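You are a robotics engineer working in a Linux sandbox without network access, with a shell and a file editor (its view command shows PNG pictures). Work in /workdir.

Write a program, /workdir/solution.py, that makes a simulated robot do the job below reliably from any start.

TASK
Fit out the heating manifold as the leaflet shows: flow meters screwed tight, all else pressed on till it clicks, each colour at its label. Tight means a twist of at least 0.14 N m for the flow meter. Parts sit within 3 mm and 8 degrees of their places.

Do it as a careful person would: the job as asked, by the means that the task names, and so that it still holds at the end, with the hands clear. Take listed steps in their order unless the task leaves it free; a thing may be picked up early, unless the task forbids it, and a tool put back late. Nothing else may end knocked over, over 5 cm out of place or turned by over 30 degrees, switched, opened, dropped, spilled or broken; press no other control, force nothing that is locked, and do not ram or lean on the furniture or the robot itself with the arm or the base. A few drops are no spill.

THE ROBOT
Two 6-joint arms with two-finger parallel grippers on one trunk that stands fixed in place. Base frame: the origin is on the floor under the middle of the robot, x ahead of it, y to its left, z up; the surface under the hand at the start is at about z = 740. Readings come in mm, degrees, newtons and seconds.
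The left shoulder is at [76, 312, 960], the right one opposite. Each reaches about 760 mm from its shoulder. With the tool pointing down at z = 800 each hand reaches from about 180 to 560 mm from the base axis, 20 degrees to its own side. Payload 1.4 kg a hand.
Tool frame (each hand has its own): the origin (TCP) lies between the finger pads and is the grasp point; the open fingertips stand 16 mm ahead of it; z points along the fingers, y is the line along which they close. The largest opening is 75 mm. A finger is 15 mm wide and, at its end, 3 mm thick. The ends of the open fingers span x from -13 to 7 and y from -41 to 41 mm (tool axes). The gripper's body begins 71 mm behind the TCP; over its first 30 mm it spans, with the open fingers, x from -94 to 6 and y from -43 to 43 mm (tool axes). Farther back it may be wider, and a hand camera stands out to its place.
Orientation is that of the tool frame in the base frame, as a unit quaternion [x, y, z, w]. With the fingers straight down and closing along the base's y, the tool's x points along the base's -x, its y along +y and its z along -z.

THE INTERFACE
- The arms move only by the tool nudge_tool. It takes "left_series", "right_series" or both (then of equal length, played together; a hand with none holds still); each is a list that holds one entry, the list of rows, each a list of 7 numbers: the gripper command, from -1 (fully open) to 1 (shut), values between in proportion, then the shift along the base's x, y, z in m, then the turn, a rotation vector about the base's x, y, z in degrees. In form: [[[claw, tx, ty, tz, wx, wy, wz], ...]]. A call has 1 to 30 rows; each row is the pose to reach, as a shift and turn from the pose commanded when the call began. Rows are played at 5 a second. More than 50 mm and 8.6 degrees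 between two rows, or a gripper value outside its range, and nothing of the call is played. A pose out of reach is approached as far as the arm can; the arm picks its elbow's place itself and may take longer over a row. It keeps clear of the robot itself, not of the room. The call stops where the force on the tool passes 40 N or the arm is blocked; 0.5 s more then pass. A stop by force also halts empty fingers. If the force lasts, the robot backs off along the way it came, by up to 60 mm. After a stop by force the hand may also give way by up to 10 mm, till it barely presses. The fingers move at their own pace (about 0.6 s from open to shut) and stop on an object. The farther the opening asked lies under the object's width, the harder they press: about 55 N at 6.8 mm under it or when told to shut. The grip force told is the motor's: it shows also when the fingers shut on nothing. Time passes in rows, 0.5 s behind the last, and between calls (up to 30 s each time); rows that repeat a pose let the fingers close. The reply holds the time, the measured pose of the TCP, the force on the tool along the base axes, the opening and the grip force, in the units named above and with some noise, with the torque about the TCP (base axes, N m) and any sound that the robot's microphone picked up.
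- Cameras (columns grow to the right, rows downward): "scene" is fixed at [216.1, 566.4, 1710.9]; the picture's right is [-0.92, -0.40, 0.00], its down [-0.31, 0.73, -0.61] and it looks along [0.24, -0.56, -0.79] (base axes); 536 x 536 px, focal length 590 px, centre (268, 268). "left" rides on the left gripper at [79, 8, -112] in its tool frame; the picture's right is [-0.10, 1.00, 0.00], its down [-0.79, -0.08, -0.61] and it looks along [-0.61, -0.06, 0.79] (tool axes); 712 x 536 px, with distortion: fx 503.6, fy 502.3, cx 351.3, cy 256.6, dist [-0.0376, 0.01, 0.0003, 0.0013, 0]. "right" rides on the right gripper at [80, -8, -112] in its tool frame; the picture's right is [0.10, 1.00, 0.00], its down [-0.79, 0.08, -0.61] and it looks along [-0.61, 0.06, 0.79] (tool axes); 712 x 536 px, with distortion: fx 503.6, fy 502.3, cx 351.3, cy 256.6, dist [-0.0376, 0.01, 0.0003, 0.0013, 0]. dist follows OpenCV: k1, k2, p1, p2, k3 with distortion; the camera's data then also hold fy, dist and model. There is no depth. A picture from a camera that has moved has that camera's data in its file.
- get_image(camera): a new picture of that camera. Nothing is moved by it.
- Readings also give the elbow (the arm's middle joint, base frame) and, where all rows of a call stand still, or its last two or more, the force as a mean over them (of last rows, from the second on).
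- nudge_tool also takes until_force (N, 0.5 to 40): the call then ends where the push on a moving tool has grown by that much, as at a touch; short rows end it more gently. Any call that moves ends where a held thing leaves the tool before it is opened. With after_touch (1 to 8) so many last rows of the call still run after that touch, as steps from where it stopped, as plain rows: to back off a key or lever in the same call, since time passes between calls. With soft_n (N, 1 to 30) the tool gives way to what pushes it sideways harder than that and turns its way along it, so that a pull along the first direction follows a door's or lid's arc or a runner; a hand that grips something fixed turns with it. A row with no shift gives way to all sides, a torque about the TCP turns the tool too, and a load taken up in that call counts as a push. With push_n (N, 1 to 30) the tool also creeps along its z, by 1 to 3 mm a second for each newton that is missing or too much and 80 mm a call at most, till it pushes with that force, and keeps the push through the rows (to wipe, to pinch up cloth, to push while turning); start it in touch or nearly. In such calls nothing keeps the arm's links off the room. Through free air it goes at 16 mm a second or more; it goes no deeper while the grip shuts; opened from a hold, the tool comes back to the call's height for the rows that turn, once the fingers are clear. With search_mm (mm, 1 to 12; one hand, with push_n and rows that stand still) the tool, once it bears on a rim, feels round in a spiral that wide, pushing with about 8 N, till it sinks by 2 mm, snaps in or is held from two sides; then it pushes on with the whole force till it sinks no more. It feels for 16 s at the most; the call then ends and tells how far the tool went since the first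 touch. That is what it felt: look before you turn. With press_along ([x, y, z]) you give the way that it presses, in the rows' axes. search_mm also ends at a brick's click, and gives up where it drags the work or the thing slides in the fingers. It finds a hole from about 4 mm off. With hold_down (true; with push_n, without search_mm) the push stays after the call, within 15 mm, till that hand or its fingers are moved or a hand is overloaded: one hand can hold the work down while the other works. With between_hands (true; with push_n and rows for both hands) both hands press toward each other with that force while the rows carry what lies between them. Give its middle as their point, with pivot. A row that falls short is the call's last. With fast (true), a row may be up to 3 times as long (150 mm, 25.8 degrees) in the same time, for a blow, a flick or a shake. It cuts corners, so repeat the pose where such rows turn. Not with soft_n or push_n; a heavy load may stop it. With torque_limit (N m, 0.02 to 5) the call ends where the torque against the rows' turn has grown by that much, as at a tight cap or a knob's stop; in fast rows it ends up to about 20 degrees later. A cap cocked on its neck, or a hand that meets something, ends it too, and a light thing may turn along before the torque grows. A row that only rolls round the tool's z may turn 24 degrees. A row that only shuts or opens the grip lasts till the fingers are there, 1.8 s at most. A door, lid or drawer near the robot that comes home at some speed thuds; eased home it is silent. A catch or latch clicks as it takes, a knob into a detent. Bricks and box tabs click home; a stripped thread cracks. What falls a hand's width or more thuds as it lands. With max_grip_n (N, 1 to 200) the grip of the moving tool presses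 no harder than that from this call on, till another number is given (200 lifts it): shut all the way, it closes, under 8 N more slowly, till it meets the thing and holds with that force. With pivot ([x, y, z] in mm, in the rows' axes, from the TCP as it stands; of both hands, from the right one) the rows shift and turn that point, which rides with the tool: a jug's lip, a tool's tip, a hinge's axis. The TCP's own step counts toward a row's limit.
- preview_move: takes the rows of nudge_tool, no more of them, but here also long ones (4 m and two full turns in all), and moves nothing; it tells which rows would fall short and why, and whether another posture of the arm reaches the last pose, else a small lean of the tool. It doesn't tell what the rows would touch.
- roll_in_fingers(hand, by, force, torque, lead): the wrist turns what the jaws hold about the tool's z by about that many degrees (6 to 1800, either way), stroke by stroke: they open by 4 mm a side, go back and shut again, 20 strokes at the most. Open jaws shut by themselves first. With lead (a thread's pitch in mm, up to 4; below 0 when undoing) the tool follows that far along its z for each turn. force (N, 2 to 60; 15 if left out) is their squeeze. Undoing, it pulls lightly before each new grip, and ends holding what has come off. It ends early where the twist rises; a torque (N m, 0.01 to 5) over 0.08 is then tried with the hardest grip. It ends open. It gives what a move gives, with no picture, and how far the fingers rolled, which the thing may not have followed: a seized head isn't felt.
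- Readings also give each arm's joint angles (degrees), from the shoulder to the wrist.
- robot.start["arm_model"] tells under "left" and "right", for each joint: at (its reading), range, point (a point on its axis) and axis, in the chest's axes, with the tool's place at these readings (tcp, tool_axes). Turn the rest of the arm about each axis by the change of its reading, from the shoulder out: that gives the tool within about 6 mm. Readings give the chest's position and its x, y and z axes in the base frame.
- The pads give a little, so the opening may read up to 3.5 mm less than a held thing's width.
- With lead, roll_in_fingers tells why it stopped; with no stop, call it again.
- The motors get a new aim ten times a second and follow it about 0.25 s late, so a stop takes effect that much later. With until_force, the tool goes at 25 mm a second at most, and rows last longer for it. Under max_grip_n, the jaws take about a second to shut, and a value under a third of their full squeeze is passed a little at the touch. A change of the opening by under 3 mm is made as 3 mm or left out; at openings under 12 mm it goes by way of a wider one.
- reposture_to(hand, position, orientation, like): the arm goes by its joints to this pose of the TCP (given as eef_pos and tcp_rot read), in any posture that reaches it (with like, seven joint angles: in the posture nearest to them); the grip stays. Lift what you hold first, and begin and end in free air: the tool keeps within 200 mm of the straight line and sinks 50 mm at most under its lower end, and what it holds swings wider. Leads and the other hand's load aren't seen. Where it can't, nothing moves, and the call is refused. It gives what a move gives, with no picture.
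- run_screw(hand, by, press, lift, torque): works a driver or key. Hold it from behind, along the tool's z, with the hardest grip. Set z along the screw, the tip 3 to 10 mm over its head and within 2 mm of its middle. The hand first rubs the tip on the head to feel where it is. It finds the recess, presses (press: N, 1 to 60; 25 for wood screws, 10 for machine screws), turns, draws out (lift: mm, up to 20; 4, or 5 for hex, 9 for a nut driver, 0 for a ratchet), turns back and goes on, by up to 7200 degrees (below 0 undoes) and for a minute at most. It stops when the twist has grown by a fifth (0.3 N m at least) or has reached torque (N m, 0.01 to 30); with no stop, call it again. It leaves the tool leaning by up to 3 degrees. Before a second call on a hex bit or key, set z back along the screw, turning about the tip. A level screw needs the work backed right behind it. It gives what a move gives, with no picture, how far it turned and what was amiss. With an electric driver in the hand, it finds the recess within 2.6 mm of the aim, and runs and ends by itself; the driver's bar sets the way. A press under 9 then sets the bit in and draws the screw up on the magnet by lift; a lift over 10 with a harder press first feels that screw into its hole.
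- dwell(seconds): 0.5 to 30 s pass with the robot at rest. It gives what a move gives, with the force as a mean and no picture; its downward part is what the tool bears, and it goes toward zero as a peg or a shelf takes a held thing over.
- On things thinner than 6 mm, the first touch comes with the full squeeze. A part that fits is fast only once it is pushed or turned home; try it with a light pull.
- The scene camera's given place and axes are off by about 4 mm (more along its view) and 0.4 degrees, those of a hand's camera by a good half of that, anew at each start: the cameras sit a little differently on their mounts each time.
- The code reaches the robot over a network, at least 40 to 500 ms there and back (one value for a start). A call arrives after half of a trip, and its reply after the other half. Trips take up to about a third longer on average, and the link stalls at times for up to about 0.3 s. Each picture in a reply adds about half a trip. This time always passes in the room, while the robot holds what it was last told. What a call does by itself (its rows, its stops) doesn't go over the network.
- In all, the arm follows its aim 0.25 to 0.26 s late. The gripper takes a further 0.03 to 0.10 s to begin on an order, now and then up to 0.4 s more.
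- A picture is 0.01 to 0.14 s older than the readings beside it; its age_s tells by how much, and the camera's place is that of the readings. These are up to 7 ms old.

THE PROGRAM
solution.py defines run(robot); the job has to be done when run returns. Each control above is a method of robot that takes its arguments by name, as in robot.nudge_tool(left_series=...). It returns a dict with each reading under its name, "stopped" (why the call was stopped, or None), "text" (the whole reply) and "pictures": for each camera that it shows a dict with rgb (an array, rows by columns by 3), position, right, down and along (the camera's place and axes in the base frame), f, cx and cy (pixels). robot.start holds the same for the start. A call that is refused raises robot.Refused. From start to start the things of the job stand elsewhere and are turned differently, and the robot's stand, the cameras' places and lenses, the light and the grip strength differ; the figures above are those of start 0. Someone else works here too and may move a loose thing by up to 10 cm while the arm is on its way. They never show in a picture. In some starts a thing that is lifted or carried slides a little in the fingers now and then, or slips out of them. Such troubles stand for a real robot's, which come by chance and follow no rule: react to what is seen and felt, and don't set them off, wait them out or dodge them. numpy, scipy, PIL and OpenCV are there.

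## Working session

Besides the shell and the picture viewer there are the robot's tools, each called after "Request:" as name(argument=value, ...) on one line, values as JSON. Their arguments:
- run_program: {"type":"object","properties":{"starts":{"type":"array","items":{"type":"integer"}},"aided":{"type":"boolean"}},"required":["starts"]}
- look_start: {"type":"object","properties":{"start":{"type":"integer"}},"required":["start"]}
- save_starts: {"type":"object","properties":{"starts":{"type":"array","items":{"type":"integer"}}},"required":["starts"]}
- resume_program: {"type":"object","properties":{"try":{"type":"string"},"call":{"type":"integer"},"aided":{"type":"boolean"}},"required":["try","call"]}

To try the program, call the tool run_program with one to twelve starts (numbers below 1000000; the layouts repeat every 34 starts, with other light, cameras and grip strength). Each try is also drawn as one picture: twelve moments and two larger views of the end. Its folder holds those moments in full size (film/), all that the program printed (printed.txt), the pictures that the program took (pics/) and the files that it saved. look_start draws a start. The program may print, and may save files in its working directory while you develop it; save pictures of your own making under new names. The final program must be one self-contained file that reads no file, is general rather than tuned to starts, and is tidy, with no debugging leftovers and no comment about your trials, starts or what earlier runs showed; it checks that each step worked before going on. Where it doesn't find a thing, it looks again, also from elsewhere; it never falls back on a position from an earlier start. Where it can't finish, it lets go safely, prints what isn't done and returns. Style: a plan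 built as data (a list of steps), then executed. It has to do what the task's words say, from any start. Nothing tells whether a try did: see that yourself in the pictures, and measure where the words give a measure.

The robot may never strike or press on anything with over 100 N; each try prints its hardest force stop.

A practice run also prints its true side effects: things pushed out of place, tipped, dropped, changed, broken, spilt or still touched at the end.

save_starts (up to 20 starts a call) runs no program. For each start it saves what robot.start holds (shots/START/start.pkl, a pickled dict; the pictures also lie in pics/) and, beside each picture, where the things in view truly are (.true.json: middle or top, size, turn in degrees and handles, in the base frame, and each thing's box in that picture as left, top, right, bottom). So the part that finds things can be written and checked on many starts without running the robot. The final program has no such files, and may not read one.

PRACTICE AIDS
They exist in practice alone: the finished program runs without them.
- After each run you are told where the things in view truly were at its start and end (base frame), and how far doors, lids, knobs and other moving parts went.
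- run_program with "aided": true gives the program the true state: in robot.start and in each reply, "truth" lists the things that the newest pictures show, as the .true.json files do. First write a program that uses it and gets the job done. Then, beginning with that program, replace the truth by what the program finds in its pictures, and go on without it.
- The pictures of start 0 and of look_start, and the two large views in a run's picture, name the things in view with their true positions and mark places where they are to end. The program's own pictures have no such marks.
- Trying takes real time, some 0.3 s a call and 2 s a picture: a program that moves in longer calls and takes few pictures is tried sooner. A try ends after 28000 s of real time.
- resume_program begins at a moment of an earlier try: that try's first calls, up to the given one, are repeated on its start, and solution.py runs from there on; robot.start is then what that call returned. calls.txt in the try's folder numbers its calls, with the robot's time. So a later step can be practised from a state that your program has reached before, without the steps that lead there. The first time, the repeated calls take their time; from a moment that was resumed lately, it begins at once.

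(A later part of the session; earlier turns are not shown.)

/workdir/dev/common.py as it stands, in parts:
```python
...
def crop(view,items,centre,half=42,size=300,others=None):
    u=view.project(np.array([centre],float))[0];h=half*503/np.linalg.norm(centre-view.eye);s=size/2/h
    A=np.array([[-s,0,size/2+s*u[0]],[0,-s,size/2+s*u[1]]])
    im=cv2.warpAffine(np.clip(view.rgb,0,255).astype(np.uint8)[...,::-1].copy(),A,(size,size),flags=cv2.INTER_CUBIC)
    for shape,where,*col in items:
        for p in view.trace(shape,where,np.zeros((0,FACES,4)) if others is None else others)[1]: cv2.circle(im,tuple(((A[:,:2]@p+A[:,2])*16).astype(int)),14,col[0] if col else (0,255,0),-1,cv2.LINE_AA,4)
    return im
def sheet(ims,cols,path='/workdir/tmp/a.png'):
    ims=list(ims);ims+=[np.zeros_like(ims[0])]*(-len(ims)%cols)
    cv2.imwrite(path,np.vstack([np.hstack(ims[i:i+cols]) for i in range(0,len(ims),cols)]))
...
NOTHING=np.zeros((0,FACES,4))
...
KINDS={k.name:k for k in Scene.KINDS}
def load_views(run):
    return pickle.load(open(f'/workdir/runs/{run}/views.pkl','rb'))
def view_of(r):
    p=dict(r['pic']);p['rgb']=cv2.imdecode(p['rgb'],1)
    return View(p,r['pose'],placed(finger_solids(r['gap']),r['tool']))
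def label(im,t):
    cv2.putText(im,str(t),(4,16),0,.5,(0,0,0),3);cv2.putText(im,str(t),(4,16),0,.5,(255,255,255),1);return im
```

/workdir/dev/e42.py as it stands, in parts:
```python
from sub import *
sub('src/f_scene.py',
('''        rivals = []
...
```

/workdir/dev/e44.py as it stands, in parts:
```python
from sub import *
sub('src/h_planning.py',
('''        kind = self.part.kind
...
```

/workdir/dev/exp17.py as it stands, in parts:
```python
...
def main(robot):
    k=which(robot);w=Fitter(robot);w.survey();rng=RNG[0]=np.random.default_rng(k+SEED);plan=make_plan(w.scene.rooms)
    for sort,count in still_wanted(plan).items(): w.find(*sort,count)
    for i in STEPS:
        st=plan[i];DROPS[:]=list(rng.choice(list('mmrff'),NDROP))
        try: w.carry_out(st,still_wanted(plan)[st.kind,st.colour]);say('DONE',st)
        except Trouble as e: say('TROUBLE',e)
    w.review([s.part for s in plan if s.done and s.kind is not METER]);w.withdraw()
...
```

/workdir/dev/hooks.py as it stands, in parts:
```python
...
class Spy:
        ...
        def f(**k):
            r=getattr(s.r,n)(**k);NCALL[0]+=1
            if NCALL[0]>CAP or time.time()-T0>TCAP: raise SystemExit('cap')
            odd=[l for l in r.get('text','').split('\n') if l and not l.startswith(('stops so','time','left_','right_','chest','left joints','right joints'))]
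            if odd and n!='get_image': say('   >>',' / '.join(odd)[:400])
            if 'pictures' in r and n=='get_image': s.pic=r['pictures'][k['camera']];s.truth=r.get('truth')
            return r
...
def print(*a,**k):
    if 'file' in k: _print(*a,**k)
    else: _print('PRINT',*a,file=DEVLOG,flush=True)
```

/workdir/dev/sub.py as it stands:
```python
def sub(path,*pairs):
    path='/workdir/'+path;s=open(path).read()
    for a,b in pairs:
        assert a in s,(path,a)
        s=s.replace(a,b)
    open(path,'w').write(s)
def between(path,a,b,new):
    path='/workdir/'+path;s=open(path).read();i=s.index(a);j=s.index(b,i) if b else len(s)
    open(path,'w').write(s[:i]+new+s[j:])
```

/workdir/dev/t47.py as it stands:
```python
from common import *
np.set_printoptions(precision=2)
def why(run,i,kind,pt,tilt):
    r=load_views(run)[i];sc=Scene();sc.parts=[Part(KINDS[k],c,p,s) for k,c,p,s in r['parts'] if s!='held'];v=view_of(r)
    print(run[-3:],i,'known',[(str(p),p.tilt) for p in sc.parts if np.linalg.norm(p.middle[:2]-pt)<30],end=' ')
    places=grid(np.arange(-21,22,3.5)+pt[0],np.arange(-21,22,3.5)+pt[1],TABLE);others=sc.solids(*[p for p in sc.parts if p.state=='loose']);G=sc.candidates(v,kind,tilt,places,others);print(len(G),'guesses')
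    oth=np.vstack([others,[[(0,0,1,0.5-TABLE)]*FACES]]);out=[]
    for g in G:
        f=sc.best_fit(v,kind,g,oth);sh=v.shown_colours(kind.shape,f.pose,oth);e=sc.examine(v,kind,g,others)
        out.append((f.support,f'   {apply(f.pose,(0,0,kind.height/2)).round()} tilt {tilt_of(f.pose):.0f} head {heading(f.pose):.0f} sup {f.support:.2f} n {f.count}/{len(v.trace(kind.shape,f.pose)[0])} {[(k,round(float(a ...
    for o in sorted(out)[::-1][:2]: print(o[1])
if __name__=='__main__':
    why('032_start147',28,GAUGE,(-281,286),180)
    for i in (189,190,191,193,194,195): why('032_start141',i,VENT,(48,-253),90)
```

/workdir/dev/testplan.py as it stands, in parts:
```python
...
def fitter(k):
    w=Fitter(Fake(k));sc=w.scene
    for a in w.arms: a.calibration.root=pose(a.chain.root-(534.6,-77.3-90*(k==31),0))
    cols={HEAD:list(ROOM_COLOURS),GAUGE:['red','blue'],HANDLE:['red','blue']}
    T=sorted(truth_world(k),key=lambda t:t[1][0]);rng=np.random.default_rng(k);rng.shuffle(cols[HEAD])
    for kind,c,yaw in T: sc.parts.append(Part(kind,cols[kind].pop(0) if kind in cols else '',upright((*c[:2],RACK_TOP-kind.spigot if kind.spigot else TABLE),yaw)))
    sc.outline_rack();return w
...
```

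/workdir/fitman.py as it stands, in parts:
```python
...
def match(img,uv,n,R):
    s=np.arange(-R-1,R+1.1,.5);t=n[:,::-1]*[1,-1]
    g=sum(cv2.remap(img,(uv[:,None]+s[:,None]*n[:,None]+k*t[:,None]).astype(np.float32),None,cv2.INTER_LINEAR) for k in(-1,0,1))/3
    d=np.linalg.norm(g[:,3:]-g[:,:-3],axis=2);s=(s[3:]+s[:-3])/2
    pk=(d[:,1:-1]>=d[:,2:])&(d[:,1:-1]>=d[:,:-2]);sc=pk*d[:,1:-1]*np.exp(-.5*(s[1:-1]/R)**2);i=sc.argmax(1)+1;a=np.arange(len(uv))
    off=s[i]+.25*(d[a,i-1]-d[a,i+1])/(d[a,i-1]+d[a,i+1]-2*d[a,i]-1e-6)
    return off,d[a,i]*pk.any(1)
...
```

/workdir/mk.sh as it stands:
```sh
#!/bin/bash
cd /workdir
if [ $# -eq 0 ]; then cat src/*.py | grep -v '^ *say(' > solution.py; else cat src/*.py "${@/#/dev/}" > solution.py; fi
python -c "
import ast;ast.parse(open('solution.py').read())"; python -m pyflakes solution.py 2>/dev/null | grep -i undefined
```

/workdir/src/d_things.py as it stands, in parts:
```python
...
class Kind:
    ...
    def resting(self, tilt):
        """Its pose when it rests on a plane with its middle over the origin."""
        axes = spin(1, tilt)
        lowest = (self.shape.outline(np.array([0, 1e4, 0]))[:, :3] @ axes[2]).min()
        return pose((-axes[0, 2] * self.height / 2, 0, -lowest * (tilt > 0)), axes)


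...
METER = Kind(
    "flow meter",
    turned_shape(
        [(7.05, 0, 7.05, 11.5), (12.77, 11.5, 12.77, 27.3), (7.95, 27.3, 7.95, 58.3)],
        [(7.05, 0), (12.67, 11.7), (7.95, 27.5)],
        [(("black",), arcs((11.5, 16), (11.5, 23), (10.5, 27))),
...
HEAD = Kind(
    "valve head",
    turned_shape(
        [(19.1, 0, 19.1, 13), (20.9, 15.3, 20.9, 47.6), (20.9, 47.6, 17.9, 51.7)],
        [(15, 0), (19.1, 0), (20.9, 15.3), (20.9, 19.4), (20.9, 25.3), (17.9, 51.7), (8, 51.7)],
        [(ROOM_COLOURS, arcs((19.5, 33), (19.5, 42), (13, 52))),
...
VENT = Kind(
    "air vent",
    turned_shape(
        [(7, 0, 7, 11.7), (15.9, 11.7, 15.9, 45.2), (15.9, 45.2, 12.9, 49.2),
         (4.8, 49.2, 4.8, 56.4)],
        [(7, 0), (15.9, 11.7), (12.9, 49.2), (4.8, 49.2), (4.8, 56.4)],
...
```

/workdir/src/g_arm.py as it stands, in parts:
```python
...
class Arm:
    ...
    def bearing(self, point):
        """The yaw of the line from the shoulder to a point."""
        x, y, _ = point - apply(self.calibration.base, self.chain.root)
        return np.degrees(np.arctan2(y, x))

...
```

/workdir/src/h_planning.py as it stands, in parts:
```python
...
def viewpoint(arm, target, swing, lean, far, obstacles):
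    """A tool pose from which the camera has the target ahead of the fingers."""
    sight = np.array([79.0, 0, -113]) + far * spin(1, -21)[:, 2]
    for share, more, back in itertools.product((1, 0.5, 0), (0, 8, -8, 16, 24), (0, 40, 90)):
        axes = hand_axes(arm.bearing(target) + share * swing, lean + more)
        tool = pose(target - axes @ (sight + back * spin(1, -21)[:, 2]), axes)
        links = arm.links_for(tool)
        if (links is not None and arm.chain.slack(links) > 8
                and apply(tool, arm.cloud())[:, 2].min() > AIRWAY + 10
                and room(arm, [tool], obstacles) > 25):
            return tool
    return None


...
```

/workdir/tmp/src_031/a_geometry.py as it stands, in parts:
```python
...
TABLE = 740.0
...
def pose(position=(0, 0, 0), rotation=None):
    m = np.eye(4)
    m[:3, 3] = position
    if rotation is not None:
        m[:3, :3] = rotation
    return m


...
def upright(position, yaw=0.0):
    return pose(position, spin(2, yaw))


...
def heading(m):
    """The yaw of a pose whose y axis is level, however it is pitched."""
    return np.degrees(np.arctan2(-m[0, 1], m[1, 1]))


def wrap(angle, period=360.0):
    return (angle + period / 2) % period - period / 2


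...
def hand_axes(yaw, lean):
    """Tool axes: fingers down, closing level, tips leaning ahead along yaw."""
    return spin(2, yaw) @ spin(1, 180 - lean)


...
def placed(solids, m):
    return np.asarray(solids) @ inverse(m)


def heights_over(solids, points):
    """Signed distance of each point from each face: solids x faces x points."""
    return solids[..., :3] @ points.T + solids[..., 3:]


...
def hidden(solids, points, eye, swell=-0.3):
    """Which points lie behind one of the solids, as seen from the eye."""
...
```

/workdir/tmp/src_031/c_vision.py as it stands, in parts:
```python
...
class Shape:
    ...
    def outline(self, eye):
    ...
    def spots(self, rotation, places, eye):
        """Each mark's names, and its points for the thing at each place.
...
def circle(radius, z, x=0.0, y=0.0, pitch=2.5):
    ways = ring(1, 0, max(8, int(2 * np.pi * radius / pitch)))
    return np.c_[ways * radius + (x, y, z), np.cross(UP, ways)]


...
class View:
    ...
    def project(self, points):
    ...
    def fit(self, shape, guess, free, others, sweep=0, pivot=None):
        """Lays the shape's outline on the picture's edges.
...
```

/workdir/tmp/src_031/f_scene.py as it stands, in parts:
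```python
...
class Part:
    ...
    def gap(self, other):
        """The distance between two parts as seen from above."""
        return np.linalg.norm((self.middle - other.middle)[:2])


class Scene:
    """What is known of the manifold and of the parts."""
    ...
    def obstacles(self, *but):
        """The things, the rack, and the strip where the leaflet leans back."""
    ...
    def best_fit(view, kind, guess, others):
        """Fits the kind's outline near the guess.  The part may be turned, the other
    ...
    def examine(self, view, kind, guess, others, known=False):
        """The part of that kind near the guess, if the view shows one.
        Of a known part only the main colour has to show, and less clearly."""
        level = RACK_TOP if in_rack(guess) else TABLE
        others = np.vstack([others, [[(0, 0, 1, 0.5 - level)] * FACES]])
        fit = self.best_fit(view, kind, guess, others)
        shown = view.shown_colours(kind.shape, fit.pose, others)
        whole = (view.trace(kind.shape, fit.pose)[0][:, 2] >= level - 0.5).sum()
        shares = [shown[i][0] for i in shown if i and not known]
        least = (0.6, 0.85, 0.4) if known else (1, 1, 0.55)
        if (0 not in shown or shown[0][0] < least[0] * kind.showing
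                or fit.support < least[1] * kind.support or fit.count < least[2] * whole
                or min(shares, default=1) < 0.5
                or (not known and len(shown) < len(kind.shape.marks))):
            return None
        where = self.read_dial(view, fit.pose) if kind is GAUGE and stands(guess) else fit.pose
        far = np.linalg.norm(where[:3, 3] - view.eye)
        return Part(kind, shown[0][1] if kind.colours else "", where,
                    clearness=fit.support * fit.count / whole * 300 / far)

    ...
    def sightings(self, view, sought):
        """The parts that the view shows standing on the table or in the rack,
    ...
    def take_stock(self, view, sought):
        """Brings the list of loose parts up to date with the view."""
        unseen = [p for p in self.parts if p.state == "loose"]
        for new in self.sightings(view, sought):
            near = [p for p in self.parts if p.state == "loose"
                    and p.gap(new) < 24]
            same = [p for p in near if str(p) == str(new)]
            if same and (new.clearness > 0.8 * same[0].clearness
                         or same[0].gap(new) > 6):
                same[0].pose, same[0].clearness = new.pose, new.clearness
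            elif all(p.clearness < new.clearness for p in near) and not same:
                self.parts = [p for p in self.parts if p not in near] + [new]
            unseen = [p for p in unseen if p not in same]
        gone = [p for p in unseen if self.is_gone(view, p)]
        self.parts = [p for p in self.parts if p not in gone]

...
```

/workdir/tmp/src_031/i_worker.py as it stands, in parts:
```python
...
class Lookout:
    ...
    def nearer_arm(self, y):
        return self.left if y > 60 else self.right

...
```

```bash
cd /workdir; sed -n '1,278p' src/c_vision.py
```

```text
# ------------------------------------------------------------------ vision

# The ranges of hue, of saturation, of brightness, and of the brightness as a
# share of that of the surroundings.
ANY = (0, 999)
COLOURS = {
    "red": ((340, 372), (0.42, 1), (25, 999), ANY),
    "pink": ((335, 380), (0.14, 0.7), (60, 999), ANY),
    "orange": ((14, 35), (0.5, 1), (60, 999), ANY),
    "yellow": ((38, 64), (0.48, 1), (60, 999), ANY),
    "green": ((85, 160), (0.28, 1), (30, 999), ANY),
    "blue": ((198, 236), (0.42, 1), (30, 999), ANY),
    "purple": ((250, 305), (0.28, 1), (30, 999), ANY),
    "brass": ((22, 62), (0.45, 1), (20, 999), ANY),
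    "white": (ANY, (0, 0.22), (80, 999), (0.95, 9)),
    "grey": (ANY, (0, 0.38), (55, 999), (0.8, 9)),
    "metal": (ANY, (0, 0.2), (40, 999), ANY),
    "tan": ((10, 70), (0, 0.38), (40, 999), ANY),
    "black": (ANY, (0, 0.55), (0, 110), (0, 0.75)),
}


@dataclass
class Shape:
    """What a thing looks like and what room it takes, in its own frame."""
    edges: np.ndarray       # rows of a point and the way the edge runs there
    cones: list             # (r0, z0, r1, z1), whose sides show as outlines
    solids: np.ndarray
    marks: list             # (colour names, points that show one of them)
    flanks: list = None     # the marks that serve when it has fallen over
    piece: tuple = None     # the size of the pieces that a large thing is sought in

    def outline(self, eye):
        rows = [self.edges]
        bearing, far = np.arctan2(eye[1], eye[0]), np.hypot(eye[0], eye[1])
        for r0, z0, r1, z1 in self.cones:
            cosine = (r0 + (r1 - r0) * (eye[2] - z0) / (z1 - z0)) / far
            if abs(cosine) < 0.95:
                for a in bearing + np.array([1, -1]) * np.arccos(cosine):
                    way = np.array([np.cos(a), np.sin(a), 0])
                    rows.append(line(r0 * way + z0 * UP, r1 * way + z1 * UP))
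        return np.vstack(rows)

    def spots(self, rotation, places, eye):
        """Each mark's names, and its points for the thing at each place.
        The marks of a round thing are turned so that their x faces the eye."""
        axes, marks = rotation.T, self.marks if stands(rotation) else self.flanks
        if self.cones:
            side = unit(np.cross(axes[2], eye - places))
            axes = np.stack(np.broadcast_arrays(np.cross(side, axes[2]), side, axes[2]), 1)
        return [(names, places[:, None] + points @ axes) for names, points in marks]


def arcs(*rings):
    """Points on the near side of rings, each given as (radius, z)."""
    return np.vstack([ring(radius, z, 12)[[-2, -1, 0, 1, 2]] for radius, z in rings])


def line(start, end, pitch=2.0):
    start, end = np.array(start, float), np.array(end, float)
    count = max(1, int(np.linalg.norm(end - start) / pitch))
    along = (np.arange(count)[:, None] + 0.75) / (count + 0.5)
    return np.c_[start + along * (end - start),
                 np.tile(unit(end - start), (count, 1))]


def loop(corners, pitch=2.0):
    return np.vstack([line(a, b, pitch)
                      for a, b in zip(corners, np.roll(corners, -1, 0))])


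def circle(radius, z, x=0.0, y=0.0, pitch=2.5):
    ways = ring(1, 0, max(8, int(2 * np.pi * radius / pitch)))
    return np.c_[ways * radius + (x, y, z), np.cross(UP, ways)]


def freedom(shifts, turns, axes=np.eye(3)):
    """How far a guessed pose may be off along and about the axes, as columns of steps."""
    return np.kron(np.eye(2), axes) * (*shifts, *turns)


@dataclass
class Fit:
    pose: np.ndarray
    support: float = 0.0            # how much of the outline was found, 0 to 1
    count: int = 0                  # how many of its points were in view
    stray: float = 0.0              # how far from the guess, in its freedoms
    information: np.ndarray = None  # what the picture tells about the step


class View:
    """A hand camera's picture, with the camera's pose in the world."""

    GRIPPER_ROWS = 0.22     # the bottom of each picture shows the grey gripper

    def __init__(self, picture, camera, fingers):
        self.pose, self.fingers = camera, fingers
        self.focal = np.array([picture["f"], picture.get("fy", picture["f"])])
        self.centre = np.array([picture["cx"], picture["cy"]])
        self.distortion = picture.get("dist", np.zeros(5))
        rgb = picture["rgb"].astype(np.float32)
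        height, width = rgb.shape[:2]
        self.size = np.array([width, height * (1 - self.GRIPPER_ROWS)])
        grey = rgb[-30:, width // 3:2 * width // 3].mean((0, 1))
        self.rgb = cv2.GaussianBlur(rgb * (grey.mean() / grey)**0.6, (0, 0), 0.7)
        soft = cv2.GaussianBlur(self.rgb, (0, 0), 0.9)
        hue, saturation, value = cv2.split(cv2.cvtColor(soft, cv2.COLOR_RGB2HSV))
        self.tones = hue, saturation, value, value / (cv2.blur(value, (91, 91)) + 1)
        du, dv = (cv2.Sobel(soft, -1, *way) / 8 for way in ((1, 0), (0, 1)))
        self.slopes = np.dstack(
            [(du * du).sum(2), (du * dv).sum(2), (dv * dv).sum(2)])
        self.masks = {}

    @property
    def eye(self):
        return self.pose[:3, 3]

    def move_to(self, camera):
        self.fingers = placed(self.fingers, camera @ inverse(self.pose))
        self.pose = camera

    def project(self, points):
        local = (points - self.eye) @ self.pose[:3, :3]
        flat = local[..., :2] / np.maximum(local[..., 2:], 1e-3)
        x, y = np.moveaxis(np.clip(flat, -1.5, 1.5), -1, 0)
        k1, k2, p1, p2, k3 = self.distortion
        r2 = x * x + y * y
        gain = 1 + r2 * (k1 + r2 * (k2 + r2 * k3))
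        return self.centre + self.focal * np.stack(
            [x * gain + 2 * p1 * x * y + p2 * (r2 + 2 * x * x),
             y * gain + p1 * (r2 + 2 * y * y) + 2 * p2 * x * y], -1)

    def frames(self, points):
        pixels = self.project(points)
        return ((pixels > 4) & (pixels < self.size - 5)).all(1)

    def sees(self, points, solids):
        """Which points are in the picture and not behind anything."""
        seen = self.frames(points)
        seen[seen] = ~hidden(self.fingers, points[seen], self.eye, 1.5)
        seen[seen] = ~hidden(solids, points[seen], self.eye)
        return seen

    @staticmethod
    def sample(image, pixels):
        flat = pixels.reshape(len(pixels), -1, 2).astype(np.float32)
        values = np.concatenate([
            cv2.remap(image, flat[i:i + 30000], None, cv2.INTER_LINEAR)
            for i in range(0, len(flat), 30000)])
        return values.reshape(pixels.shape[:-1] + image.shape[2:])

    def mask(self, name):
        if name not in self.masks:
            (low, high), *ranges = COLOURS[name]
            found = (self.tones[0] - low) % 360 <= high - low
            for tone, (low, high) in zip(self.tones[1:], ranges):
                found &= (tone >= low) & (tone <= high)
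            found[int(self.size[1]):] = False
            self.masks[name] = found.astype(np.float32)
        return self.masks[name]

    def share(self, names, points):
        """The share of the points (last but one axis) with such a colour."""
        mask = np.max([self.mask(name) for name in names], 0)
        return self.sample(mask, self.project(points)).mean(-1)

    def colour_scores(self, shape, rotation, places):
        """How well the shape's colours show, for it standing at each place."""
        return np.array([self.share(*mark)
                         for mark in shape.spots(rotation, places, self.eye)])

    def shown_colours(self, shape, where, others):
        """For each mark in view, the colour it shows best and how well."""
        shown = {}
        marks = shape.spots(where[:3, :3], where[None, :3, 3], self.eye)
        for index, (names, (points,)) in enumerate(marks):
            seen = self.sees(points, others)
            if index > 0 and not stands(where):
                seen &= ~hidden(placed(shape.solids, where), points, self.eye, -2.5)
            if seen.mean() >= 0.5:
                shown[index] = max((self.share([name], points[seen]), name)
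                                   for name in names)
        return shown

    def edge_strength(self, pixels, normals):
        """0 to 1: how clear an edge with that normal shows at each pixel."""
        uu, uv, vv = np.moveaxis(self.sample(self.slopes, pixels), -1, 0)
        u, v = np.moveaxis(normals, -1, 0)
        across = np.maximum(uu * u * u + 2 * uv * u * v + vv * v * v, 0)
        along = np.maximum(uu + vv - across, 0)
        clear = np.maximum(np.sqrt(across) - 1.5 * np.sqrt(along) - 0.7, 0)
        return clear / (clear + 2.5)

    def nearest_edges(self, pixels, normals, reach):
        """How far along its normal each pixel's edge lies, and its weight."""
        steps = np.arange(-reach - 1, reach + 1.1, 0.5)
        spots = pixels[:, None] + steps[:, None] * normals[:, None]
        aside = normals[:, None, ::-1] * (1, -1)
        colours = sum(self.sample(self.rgb, spots + k * aside)
                      for k in (-1, 0, 1)) / 3
        rise = np.linalg.norm(colours[:, 3:] - colours[:, :-3], axis=2)
        steps = (steps[4:-1] + steps[1:-4]) / 2
        before, peak, after = rise[:, :-2], rise[:, 1:-1], rise[:, 2:]
        height = peak * (peak >= before) * (peak >= after)
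        best = (np.sqrt(height) * np.exp(-0.5 * (steps / reach)**2)).argmax(1)
        at = np.arange(len(pixels)), best
        fine = (before - after)[at] / ((before + after - 2 * peak)[at] - 1e-6)
        return (steps[best] + np.clip(fine, -1, 1) / 4,
                np.clip((height[at] - 4) / 12, 0, 1))

    def trace(self, shape, where, others=None):
        """The outline's points, pixels and normals: all that face the camera,
        or, given the other things' solids, those that are in view."""
        rows = shape.outline(apply(inverse(where), self.eye))
        points = apply(where, rows[:, :3])
        seen = ~hidden(placed(shape.solids, where), points, self.eye)
        if others is not None:
            seen[seen] = self.sees(points[seen], others)
        points, ways = points[seen], rows[seen, 3:] @ where[:3, :3].T
        pixels = self.project(points)
        ways = unit(self.project(points + 0.1 * ways) - pixels)
        return points, pixels, ways[:, ::-1] * (1, -1)

    def sweep(self, pixels, normals, reach, pieces):
        """Shifts each piece of an outline to where it lies best on the edges,
        and tells how far that takes each pixel along its normal."""
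        span = np.arange(-reach, reach + 0.1, 1.0 if reach < 9 else 1.5)
        shifts = np.array(list(itertools.product(span, span)))
        strength = self.edge_strength(pixels + shifts[:, None], normals)
        strength *= 1 - 0.15 * (shifts**2).sum(1, keepdims=True) / reach**2
        offsets = np.zeros(len(pixels))
        for piece in np.unique(pieces):
            own = pieces == piece
            offsets[own] = normals[own] @ shifts[strength[:, own].sum(1).argmax()]
        return offsets

    def fit(self, shape, guess, free, others, sweep=0, pivot=None):
        """Lays the shape's outline on the picture's edges.

        free holds the guess's freedoms, as steps about the pivot, and sweep
        tells by how many pixels it may be off."""
        pivot = pose(guess[:3, 3] if pivot is None else pivot)
        amounts, where = np.zeros(free.shape[1]), guess
        rounds = [("whole", sweep)] * (sweep > 0)
        if sweep > 12:
            rounds += [("pieces", 14), ("pieces", 7)] if shape.piece else [("whole", 6)]
        rounds += [("points", reach) for reach in (4, 3, 2, 1.5, 1.5)]
        for manner, reach in rounds:
            points, pixels, normals = self.trace(shape, where, others)
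            if len(points) < 12:
                return Fit(guess)
            if manner == "points":
                offsets, weights = self.nearest_edges(pixels, normals, reach)
            else:
                pieces = np.zeros(len(points))
                if manner == "pieces":
                    pieces = apply(inverse(where), points) // shape.piece @ (50, 1, 0)
                offsets = self.sweep(pixels, normals, reach, pieces)
                weights = np.ones(len(points))
            scale = reach / 2.5
            pulls = np.stack([((self.project(points + 0.01 * way) - pixels)
                               * normals).sum(1) / 0.01 for way in np.eye(3)], 1)
            levers = points - pivot[:3, 3] - (free @ amounts)[:3]
            slopes = np.c_[pulls, np.radians(np.cross(levers, pulls))]
            rows, change = slopes @ free, np.zeros(len(amounts))
            for loose in (3, 2, 1, 1):
                misses = (offsets - rows @ change) / (scale * loose)
                trust = weights / (1 + misses**2)**2 / max(1.0, scale)**2
                change = np.linalg.solve(
                    rows.T * trust @ rows + np.eye(len(amounts)),
                    rows.T * trust @ offsets - amounts)
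            amounts = amounts + change
            where = moved(pivot, free @ amounts) @ inverse(pivot) @ guess
        spots = pixels + normals * (rows @ change)[:, None]
        return Fit(where, self.edge_strength(spots, normals).mean(), len(points),
                   np.linalg.norm(amounts), slopes.T * trust @ slopes)
```

```bash
cd /workdir/dev; cat > t48.py <<'EOF'
from common import *
ims=[];where=upright((48,-253,TABLE),-159)@VENT.resting(90)
for i in (189,190,191,193,194,195):
    r=load_views('032_start141')[i];v=view_of(r);f=Scene.best_fit(v,VENT,where,NOTHING);c=np.array([48,-253,756.])
    im=crop(v,[(VENT.shape,f.pose)],c,45,330);u=v.project(c[None])[0];s=165/(45*503/np.linalg.norm(c-v.eye))
    for names,(pts,) in VENT.shape.spots(f.pose[:3,:3],f.pose[None,:3,3],v.eye)[1:]:
        for p in v.project(pts): cv2.circle(im,tuple((165-s*(p-u)).astype(int)),2,(255,0,255),-1)
    ims.append(label(im,i))
sheet(ims,3)
EOF
python t48.py
```

```text
(no output)
```

View /workdir/tmp/a.png

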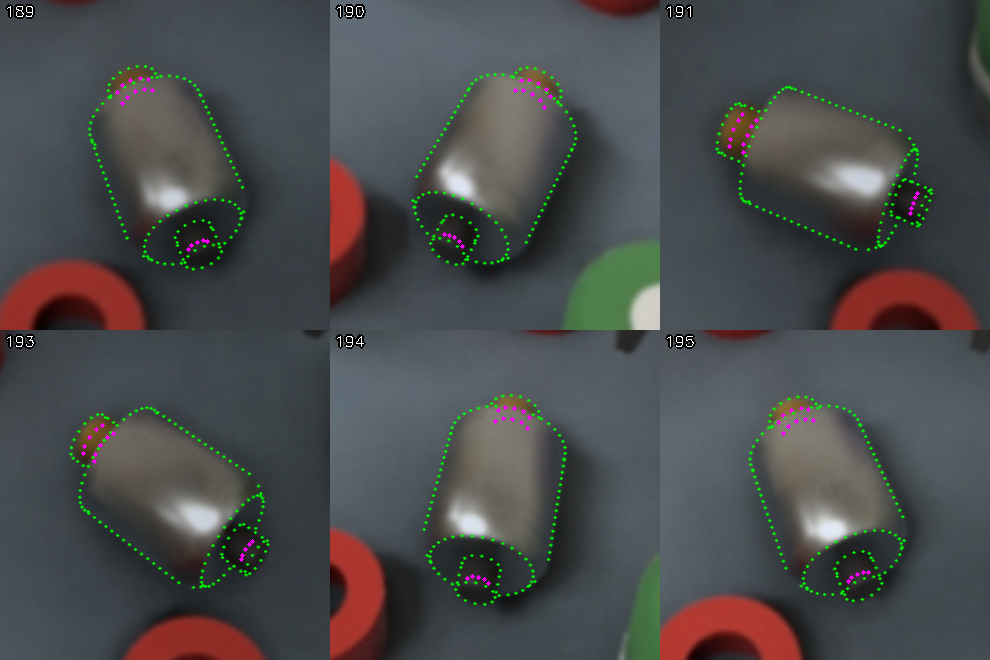

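```bash
cd /workdir/dev; python - <<'EOF'
from sub import *
sub('src/c_vision.py',('''                seen &= ~hidden(placed(shape.solids, where), points, self.eye, -2.5)
''','''                own = placed(shape.solids, where)
                apart = own[heights_over(own, points).max(1).min(1) > 2]
                seen &= ~(hidden(own, points, self.eye, -2.5) | hidden(apart, points, self.eye, 1))
'''))
sub('src/h_planning.py',('''    for share, more, back in itertools.product((1, 0.5, 0), (0, 8, -8, 16, 24), (0, 40, 90)):
        axes = hand_axes(arm.bearing(target) + share * swing, lean + more)
''','''    for turn, more, back in itertools.product((swing, swing / 2, 0, 40, -40, 80, -80),
                                              (0, 8, -8, 16, 24, -16, -24), (0, 40, 90)):
        axes = hand_axes(arm.bearing(target) + turn, lean + more)
'''))
EOF
cat > t49.py <<'EOF'
from testplan import *
w=fitter(22);O=w.scene.obstacles()
xs=[-340,-310,-280,-250,-165,-80,5,90,175,230]
print('     ',*[f'{x:7d}' for x in xs])
for y in (560,500,400,286,200,100,0,-100,-220,-340,-460,-560):
    a=w.nearer_arm(y);row=[]
    for x in xs:
        t=np.array([x,y,760.]);v=[viewpoint(a,t,s,14,f,O) for s,f in ((0,340),(30,260))]
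        row.append('/'.join('  X' if T is None else f'{wrap(heading(T)-a.bearing(t)):3.0f}' for T in v))
    print(f'{y:5d}',*row)
EOF
python t49.py; python t47.py | grep -A1 known | cut -c1-150 | grep -v '^--'; grep -hE 'NOWAY|LOOP|ROUTE|TIGHT|Error|LUMP' ../tmp/planC0.txt | cut -c1-170; tail -1 ../tmp/planC0.txt
```

```text
         -340    -310    -280    -250    -165     -80       5      90     175     230
  560   0/ 30   0/ 30   0/ 30   0/ 30   0/ 30   0/ 30   0/ 30   0/ 30   0/ 30   0/ 30
  500  40/ 30   0/ 30   0/ 30   0/ 30   0/ 30   0/ 30   0/ 30   0/ 30   0/ 30   0/ 30
  400   X/ 30  40/ 30   0/ 30   0/ 30   0/ 30   0/ 30   0/ 30   0/ 30   0/ 30   0/ 30
  286  40/ 30  40/ 30   0/ 30   0/ 30   0/ 30   0/ 30   0/ 30   0/ 30   0/ 30   0/ 30
  200  40/ 30  40/ 30   0/ 30   0/ 30   0/ 30   0/ 30   0/ 30   0/ 30   0/ 30   0/ 30
  100 -40/ 30 -40/ 30   0/ 30   0/ 30   0/ 30   0/ 30   0/ 30   0/ 30   0/ 30   0/ 15
    0  80/-40  80/ 15   0/ 30   0/ 30   0/ 30   0/ 30   0/ 30   0/ 30   0/ 30   0/ 15
 -100 -40/  0 -40/ 30   0/ 30   0/ 30   0/ 30   0/ 30   0/ 30   0/ 30   0/ 30   0/ 30
 -220   X/ 30  40/ 30   0/ 30   0/ 30   0/ 30   0/ 30   0/ 30   0/ 30   0/ 30   0/ 30
 -340  40/ 30   0/ 30   0/ 30   0/ 30   0/ 30   0/ 30   0/ 30   0/ 30   0/ 30   0/ 30
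 -460   0/ 30   0/ 30   0/ 30   0/ 30   0/ 30   0/ 30   0/ 30   0/ 30   0/ 30   0/ 15
 -560   0/ 30   0/ 30   0/ 30   0/ 30   0/ 30   0/ 30   0/ 30   0/ 30   0/ 15   0/  0
147 28 known [] 4 guesses
   [-283.00  285.00  751.00] tilt 180 head -0 sup 0.78 n 103/109 [(0, 1.0, 'blue'), (2, 1.0, 'blue')] 0.9
141 189 known [('lock collar', 0)] 150 guesses
   [  48.00 -253.00  756.00] tilt 90 head -159 sup 0.31 n 124/124 [(0, 1.0, 'metal'), (2, 1.0, 'black')] None
141 190 known [('lock collar', 0)] 150 guesses
   [  48.00 -252.00  755.00] tilt 90 head -159 sup 0.53 n 123/123 [(0, 1.0, 'metal'), (2, 1.0, 'black')] 0.44
141 191 known [('lock collar', 0)] 150 guesses
   [  48.00 -253.00  756.00] tilt 90 head -158 sup 0.38 n 129/129 [(0, 1.0, 'metal'), (1, 0.98, 'brass'), (2, 1.0, 'black')] None
141 193 known [('lock collar', 0), ('air vent', 90)] 150 guesses
   [  46.00 -254.00  757.00] tilt 88 head -159 sup 0.38 n 125/125 [(0, 1.0, 'metal'), (1, 1.0, 'brass'), (2, 1.0, 'black')] None
141 194 known [('lock collar', 0), ('air vent', 90)] 150 guesses
   [  48.00 -253.00  756.00] tilt 90 head -159 sup 0.52 n 119/119 [(0, 1.0, 'metal'), (2, 0.75, 'black')] 0.56
141 195 known [('lock collar', 0), ('air vent', 90)] 150 guesses
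   [  49.00 -253.00  755.00] tilt 90 head -159 sup 0.42 n 123/123 [(0, 1.0, 'metal'), (2, 1.0, 'black')] None
4    orange valve head [-169.00 -288.00  740.00] t0 r g42/42 lean 34 -14>45 w -9.8 to [ 50.00 -82.50] t0 1s 
```

```bash
cd /workdir/dev; python - <<'EOF'
from sub import *
between('src/f_scene.py','        shares = [shown[i][0] for i in shown if i and not known]','        where = self.read_dial','''        shares = [shown[i][0] for i in shown if i]
        showing, support, count = (0.6, 0.85, 0.4) if known else (1, 1, 0.55)
        if len(shares) > 1 and min(shares) > 0.8:
            support = 0.8
        marked = len(shown) >= len(kind.shape.marks) and min(shares, default=1) >= 0.5
        if (0 not in shown or shown[0][0] < showing * kind.showing or not (known or marked)
                or fit.support < support * kind.support or fit.count < count * whole):
            return None
''')
sub('src/f_scene.py',('''        Of a known part only the main colour has to show, and less clearly."""''','''        Of a known part only the main colour has to show, and less clearly.  Three
        colours that show in the right places make up for a faint outline."""'''))
EOF
sed -n '/def examine/,/def recognise/p' ../src/f_scene.py; cat > t50.py <<'EOF'
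from common import *
np.set_printoptions(precision=0)
n=0
for run in ('031_start183','031_start190','031_start184','027_start122','032_start145'):
    V=load_views(run)
    for i in list(range(7,10))+list(range(17,24)):
        r=V[i];sc=Scene();sc.parts=[Part(KINDS[k],c,p,s) for k,c,p,s in V[25]['parts'] if s!='held']
        for kind in (VENT,METER) if i<10 or i%2 else (VENT,HEAD):
            sc.KINDS=(kind,);n+=1
            for p in sc.sightings(view_of(r),kind):
                if p.tilt: print(run[-3:],i,kind.name,p.middle,p.tilt,round(p.clearness,2),[str(q) for q in sc.parts if q.gap(p)<24],flush=True)
print(n)
EOF
OMP_NUM_THREADS=1 timeout 560 python t50.py
```

```text
    def examine(self, view, kind, guess, others, known=False):
        """The part of that kind near the guess, if the view shows one.
        Of a known part only the main colour has to show, and less clearly.  Three
        colours that show in the right places make up for a faint outline."""
        level = RACK_TOP if in_rack(guess) else TABLE
        others = np.vstack([others, [[(0, 0, 1, 0.5 - level)] * FACES]])
        fit = self.best_fit(view, kind, guess, others)
        shown = view.shown_colours(kind.shape, fit.pose, others)
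        whole = (view.trace(kind.shape, fit.pose)[0][:, 2] >= level - 0.5).sum()
        shares = [shown[i][0] for i in shown if i]
        showing, support, count = (0.6, 0.85, 0.4) if known else (1, 1, 0.55)
        if len(shares) > 1 and min(shares) > 0.8:
            support = 0.8
        marked = len(shown) >= len(kind.shape.marks) and min(shares, default=1) >= 0.5
        if (0 not in shown or shown[0][0] < showing * kind.showing or not (known or marked)
                or fit.support < support * kind.support or fit.count < count * whole):
            return None
        where = self.read_dial(view, fit.pose) if kind is GAUGE and stands(guess) else fit.pose
        far = np.linalg.norm(where[:3, 3] - view.eye)
        return Part(kind, shown[0][1] if kind.colours else "", where,
                    clearness=fit.support * fit.count / whole * 300 / far)

    def recognise(self, view, part):
183 8 air vent [ 75. 426. 777.] 90 0.29 ['air vent']
122 7 air vent [ 33. 358. 758.] 90 0.27 ['air vent']
100
```

```bash
cd /workdir/dev; python - <<'EOF'
from sub import *
sub('src/f_scene.py',('''                         or same[0].gap(new) > 6):''','''                         or same[0].gap(new) > 6 and same[0].tilt == new.tilt):'''))
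EOF
sleep 240; grep -hE 'NOWAY|LOOP|ROUTE|TIGHT|Error|LUMP' ../tmp/planC0.txt | cut -c1-170; tail -1 ../tmp/planC0.txt; cat > cmp.py <<'EOF'
import sys,re,glob
def load(pat):
    R={}
    for f in glob.glob(pat):
        for l in open(f):
            m=re.match(r'(\d+) .* w (-?[\d.]+)',l)
            if m: R.setdefault(int(m[1]),[]).append(float(m[2]))
    return R
A,B=load(sys.argv[1]),load(sys.argv[2])
print(' | '.join(f'{k}: n {len(A[k])}>{len(B[k])} min {min(A[k]):.0f}>{min(B[k]):.0f} sum {sum(A[k]):.0f}>{sum(B[k]):.0f}' for k in sorted(B) if k in A and (abs(sum(A[k])-sum(B[k]))>3 or len(A[k])!=len(B[k]))))
EOF
python cmp.py '../tmp/planB?.txt' '../tmp/planC?.txt'
```

```text
32    air vent [-185.00   70.00  740.00] t0 r g32/39 lean 26 45>15 w -6.7 to [  50.00 -137.50] t0 1s 
32: n 22>20 min -22>-22 sum -234>-224
```

```bash
cd /workdir; sed -i 's/^SEED=200;.*/SEED=200;STEPS=[12,13,16,0,4,9,14];NDROP=2;CAP=1300;TCAP=4200/' dev/exp17.py; sed -i 's/^        st=plan\[i\];DROPS/        if i==4 and not plan[0].done: continue\n        st=plan[i];DROPS/' dev/exp17.py; ./mk.sh hooks.py exp17.py; pgrep -f testplan
```

```text
(no output)
```

Request:
run_program(starts=[192,145,147,153])

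```text
start 192: the program ran to its end; ended at 2685 s after 1114 calls; force stops 0; side effects: none; picture: runs/034_start192/film.png
truly, at the start (base frame, mm): flow meter middle [416.0, 242.0, 777.0], turned -85.0 degrees; flow meter middle [477.0, 248.0, 777.0], turned -85.0 degrees; flow meter middle [539.0, 253.0, 777.0], turned -85.0 degrees; flow meter middle [601.0, 259.0, 777.0], turned -85.0 degrees; lock collar middle [386.0, -203.0, 750.0], turned -54.0 degrees; lock collar middle [554.0, -301.0, 750.0], turned -90.0 degrees; valve head middle [569.0, -366.0, 766.0], turned -114.0 degrees; valve head middle [428.0, -401.0, 766.0], turned -121.0 degrees; valve head middle [729.0, -375.0, 766.0], turned -69.0 degrees; valve head middle [501.0, -383.0, 766.0], turned -84.0 degrees; pipe thermometer middle [410.0, 302.0, 759.0], turned -85.0 degrees; pipe thermometer middle [472.0, 307.0, 759.0], turned -85.0 degrees; wing handle middle [520.0, -503.0, 752.0], turned -102.0 degrees; wing handle middle [646.0, -475.0, 752.0], turned -123.0 degrees; air vent middle [534.0, 313.0, 775.0], turned -85.0 degrees; air vent middle [596.0, 319.0, 775.0], turned -85.0 degrees
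truly, at the end (base frame, mm): flow meter middle [416.0, 242.0, 777.0], turned -85.0 degrees; flow meter middle [485.0, 5.0, 834.0], turned 27.0 degrees; flow meter middle [539.0, 253.0, 777.0], turned -85.0 degrees; flow meter middle [601.0, 259.0, 777.0], turned -85.0 degrees; lock collar middle [445.0, 19.0, 754.0], turned -67.0 degrees; lock collar middle [485.0, 5.0, 824.0], turned -92.0 degrees; lock collar middle [554.0, -301.0, 750.0], turned -90.0 degrees; lock collar middle [673.0, -229.0, 750.0], turned -100.0 degrees; valve head middle [569.0, -366.0, 766.0], turned -114.0 degrees; valve head middle [585.0, -50.0, 864.0], turned 140.0 degrees; valve head middle [729.0, -375.0, 766.0], turned -69.0 degrees; valve head middle [501.0, -383.0, 766.0], turned -84.0 degrees; pipe thermometer middle [485.0, 65.0, 817.0], turned -90.0 degrees; pipe thermometer middle [585.0, 65.0, 853.0], turned -89.0 degrees; wing handle middle [520.0, -503.0, 752.0], turned -102.0 degrees; wing handle middle [459.0, 349.0, 754.0], turned 51.0 degrees

start 145: the program ran to its end; ended at 3436 s after 1301 calls; force stops 1, the hardest at 49 N; side effects: none; picture: runs/034_start145/film.png
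truly, at the start (base frame, mm): flow meter middle [493.0, 294.0, 777.0], turned -98.0 degrees; flow meter middle [554.0, 285.0, 777.0], turned -98.0 degrees; flow meter middle [615.0, 276.0, 777.0], turned -98.0 degrees; flow meter middle [677.0, 268.0, 777.0], turned -98.0 degrees; lock collar middle [401.0, -231.0, 750.0], turned -88.0 degrees; lock collar middle [442.0, -308.0, 750.0], turned -113.0 degrees; lock collar middle [514.0, -294.0, 750.0], turned -69.0 degrees; lock collar middle [635.0, -291.0, 750.0], turned -100.0 degrees; valve head middle [560.0, -362.0, 766.0], turned -86.0 degrees; valve head middle [324.0, -271.0, 766.0], turned -112.0 degrees; valve head middle [630.0, -394.0, 766.0], turned -87.0 degrees; valve head middle [479.0, -396.0, 766.0], turned -114.0 degrees; pipe thermometer middle [501.0, 353.0, 759.0], turned -98.0 degrees; pipe thermometer middle [563.0, 344.0, 759.0], turned -98.0 degrees; wing handle middle [422.0, -379.0, 752.0], turned -80.0 degrees; wing handle middle [654.0, -483.0, 752.0], turned -126.0 degrees
truly, at the end (base frame, mm): flow meter middle [485.0, 5.0, 834.0], turned -118.0 degrees; flow meter middle [554.0, 285.0, 777.0], turned -98.0 degrees; flow meter middle [615.0, 276.0, 777.0], turned -98.0 degrees; flow meter middle [677.0, 268.0, 777.0], turned -98.0 degrees; lock collar middle [485.0, 5.0, 824.0], turned 64.0 degrees; lock collar middle [492.0, -293.0, 750.0], turned -110.0 degrees; lock collar middle [531.0, -291.0, 750.0], turned -79.0 degrees; lock collar middle [635.0, -291.0, 750.0], turned -100.0 degrees; valve head middle [560.0, -362.0, 766.0], turned -86.0 degrees; valve head middle [585.0, -50.0, 864.0], turned 167.0 degrees; valve head middle [630.0, -394.0, 766.0], turned -87.0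 degrees; valve head middle [479.0, -396.0, 766.0], turned -114.0 degrees; pipe thermometer middle [485.0, 65.0, 817.0], turned -91.0 degrees; pipe thermometer middle [585.0, 65.0, 853.0], turned -90.0 degrees; wing handle middle [308.0, -57.0, 752.0], turned 17.0 degrees; air vent middle [585.0, -215.0, 869.0], turned -46.0 degrees
e=list(self.reply[f"{self.side}_joint angles"])))
        ^^^^^^^^^^^^^^^^^^^^^^^^^^^^^^^^^^^^^^^^^^^^^^^^^^^
  File "solution.py", line 2254, in f
    if NCALL[0]>CAP or time.time()-T0>TCAP: raise SystemExit('cap')
                                            ^^^^^^^^^^^^^^^^^^^^^^^
SystemExit: cap

start 147: the program ran to its end; ended at 3169 s after 1301 calls; force stops 0; side effects: mf dial flow on the floor; mf head1 is still touched; picture: runs/034_start147/film.png
truly, at the start (base frame, mm): flow meter middle [401.0, 224.0, 777.0], turned -69.0 degrees; flow meter middle [458.0, 246.0, 777.0], turned -69.0 degrees; flow meter middle [516.0, 269.0, 777.0], turned -69.0 degrees; flow meter middle [574.0, 291.0, 777.0], turned -69.0 degrees; lock collar middle [394.0, -329.0, 750.0], turned -105.0 degrees; lock collar middle [497.0, -342.0, 750.0], turned -114.0 degrees; lock collar middle [500.0, -281.0, 750.0], turned -87.0 degrees; lock collar middle [566.0, -298.0, 750.0], turned -84.0 degrees; valve head middle [565.0, -396.0, 766.0], turned -96.0 degrees; valve head middle [356.0, -259.0, 766.0], turned -118.0 degrees; valve head middle [693.0, -371.0, 766.0], turned -77.0 degrees; valve head middle [412.0, -401.0, 766.0], turned -114.0 degrees; pipe thermometer middle [379.0, 280.0, 759.0], turned -69.0 degrees; pipe thermometer middle [437.0, 302.0, 759.0], turned -69.0 degrees; wing handle middle [460.0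, -502.0, 752.0], turned -100.0 degrees; wing handle middle [639.0, -434.0, 752.0], turned -81.0 degrees
truly, at the end (base frame, mm): flow meter middle [401.0, 224.0, 777.0], turned -69.0 degrees; flow meter middle [485.0, 5.0, 834.0], turned 110.0 degrees; flow meter middle [516.0, 269.0, 777.0], turned -69.0 degrees; flow meter middle [386.0, -5.0, 770.0], turned -70.0 degrees; lock collar middle [471.0, 134.0, 750.0], turned -119.0 degrees; lock collar middle [485.0, 5.0, 824.0], turned -36.0 degrees; lock collar middle [500.0, -281.0, 750.0], turned -87.0 degrees; lock collar middle [566.0, -298.0, 750.0], turned -84.0 degrees; valve head middle [565.0, -396.0, 766.0], turned -96.0 degrees; valve head middle [386.0, -472.0, 796.0], turned 154.0 degrees; valve head middle [693.0, -371.0, 766.0], turned -77.0 degrees; valve head middle [412.0, -401.0, 766.0], turned -114.0 degrees; pipe thermometer middle [585.0, 65.0, 853.0], turned -89.0 degrees; wing handle middle [460.0, -502.0, 752.0], turned -100.0 degrees; wing handle middle [639.0, -434.0, 752.0], turned -81.0 degrees; air vent middle [494.0, 325.0, 775.0], turned -69.0 degrees
ries": series}, **options))
              ~~~~~~~~~~~~~~~~~~~~~^^^^^^^^^^^^^^^^^^^^^^^^^^^^^^^^^^^^^^^^^^^^^^
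  File "solution.py", line 2254, in f
    if NCALL[0]>CAP or time.time()-T0>TCAP: raise SystemExit('cap')
                                            ^^^^^^^^^^^^^^^^^^^^^^^
SystemExit: cap

start 153: the program ran to its end; ended at 3270 s after 1301 calls; force stops 0; side effects: none; picture: runs/034_start153/film.png
truly, at the start (base frame, mm): flow meter middle [462.0, 241.0, 777.0], turned -76.0 degrees; flow meter middle [522.0, 255.0, 777.0], turned -76.0 degrees; flow meter middle [583.0, 270.0, 777.0], turned -76.0 degrees; flow meter middle [643.0, 285.0, 777.0], turned -76.0 degrees; lock collar middle [334.0, -180.0, 750.0], turned -102.0 degrees; lock collar middle [399.0, -303.0, 750.0], turned -57.0 degrees; lock collar middle [534.0, -304.0, 750.0], turned -96.0 degrees; lock collar middle [607.0, -307.0, 750.0], turned -73.0 degrees; valve head middle [582.0, -367.0, 766.0], turned -97.0 degrees; valve head middle [392.0, -414.0, 766.0], turned -96.0 degrees; valve head middle [708.0, -415.0, 766.0], turned -70.0 degrees; valve head middle [491.0, -375.0, 766.0], turned -125.0 degrees; pipe thermometer middle [448.0, 299.0, 759.0], turned -76.0 degrees; pipe thermometer middle [508.0, 314.0, 759.0], turned -76.0 degrees; wing handle middle [474.0, -505.0, 752.0], turned -102.0 degrees; wing handle middle [626.0, -486.0, 752.0], turned -83.0 degrees
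truly, at the end (base frame, mm): flow meter middle [485.0, 5.0, 834.0], turned 57.0 degrees; flow meter middle [522.0, 255.0, 777.0], turned -76.0 degrees; flow meter middle [582.0, 270.0, 777.0], turned -76.0 degrees; flow meter middle [643.0, 285.0, 777.0], turned -76.0 degrees; lock collar middle [444.0, -130.0, 750.0], turned -50.0 degrees; lock collar middle [399.0, -303.0, 750.0], turned -57.0 degrees; lock collar middle [485.0, 5.0, 824.0], turned -64.0 degrees; lock collar middle [607.0, -307.0, 750.0], turned -73.0 degrees; valve head middle [582.0, -367.0, 766.0], turned -97.0 degrees; valve head middle [387.0, -2.0, 761.0], turned 45.0 degrees; valve head middle [708.0, -415.0, 766.0], turned -70.0 degrees; valve head middle [495.0, -374.0, 766.0], turned -122.0 degrees; pipe thermometer middle [485.0, 65.0, 816.0], turned -89.0 degrees; pipe thermometer middle [585.0, 65.0, 853.0], turned -89.0 degrees; wing handle middle [474.0, -505.0, 752.0], turned -102.0 degrees; wing handle middle [626.0, -486.0, 752.0], turned -83.0 degrees
ries": series}, **options))
              ~~~~~~~~~~~~~~~~~~~~~^^^^^^^^^^^^^^^^^^^^^^^^^^^^^^^^^^^^^^^^^^^^^^
  File "solution.py", line 2254, in f
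    if NCALL[0]>CAP or time.time()-T0>TCAP: raise SystemExit('cap')
                                            ^^^^^^^^^^^^^^^^^^^^^^^
SystemExit: cap
```

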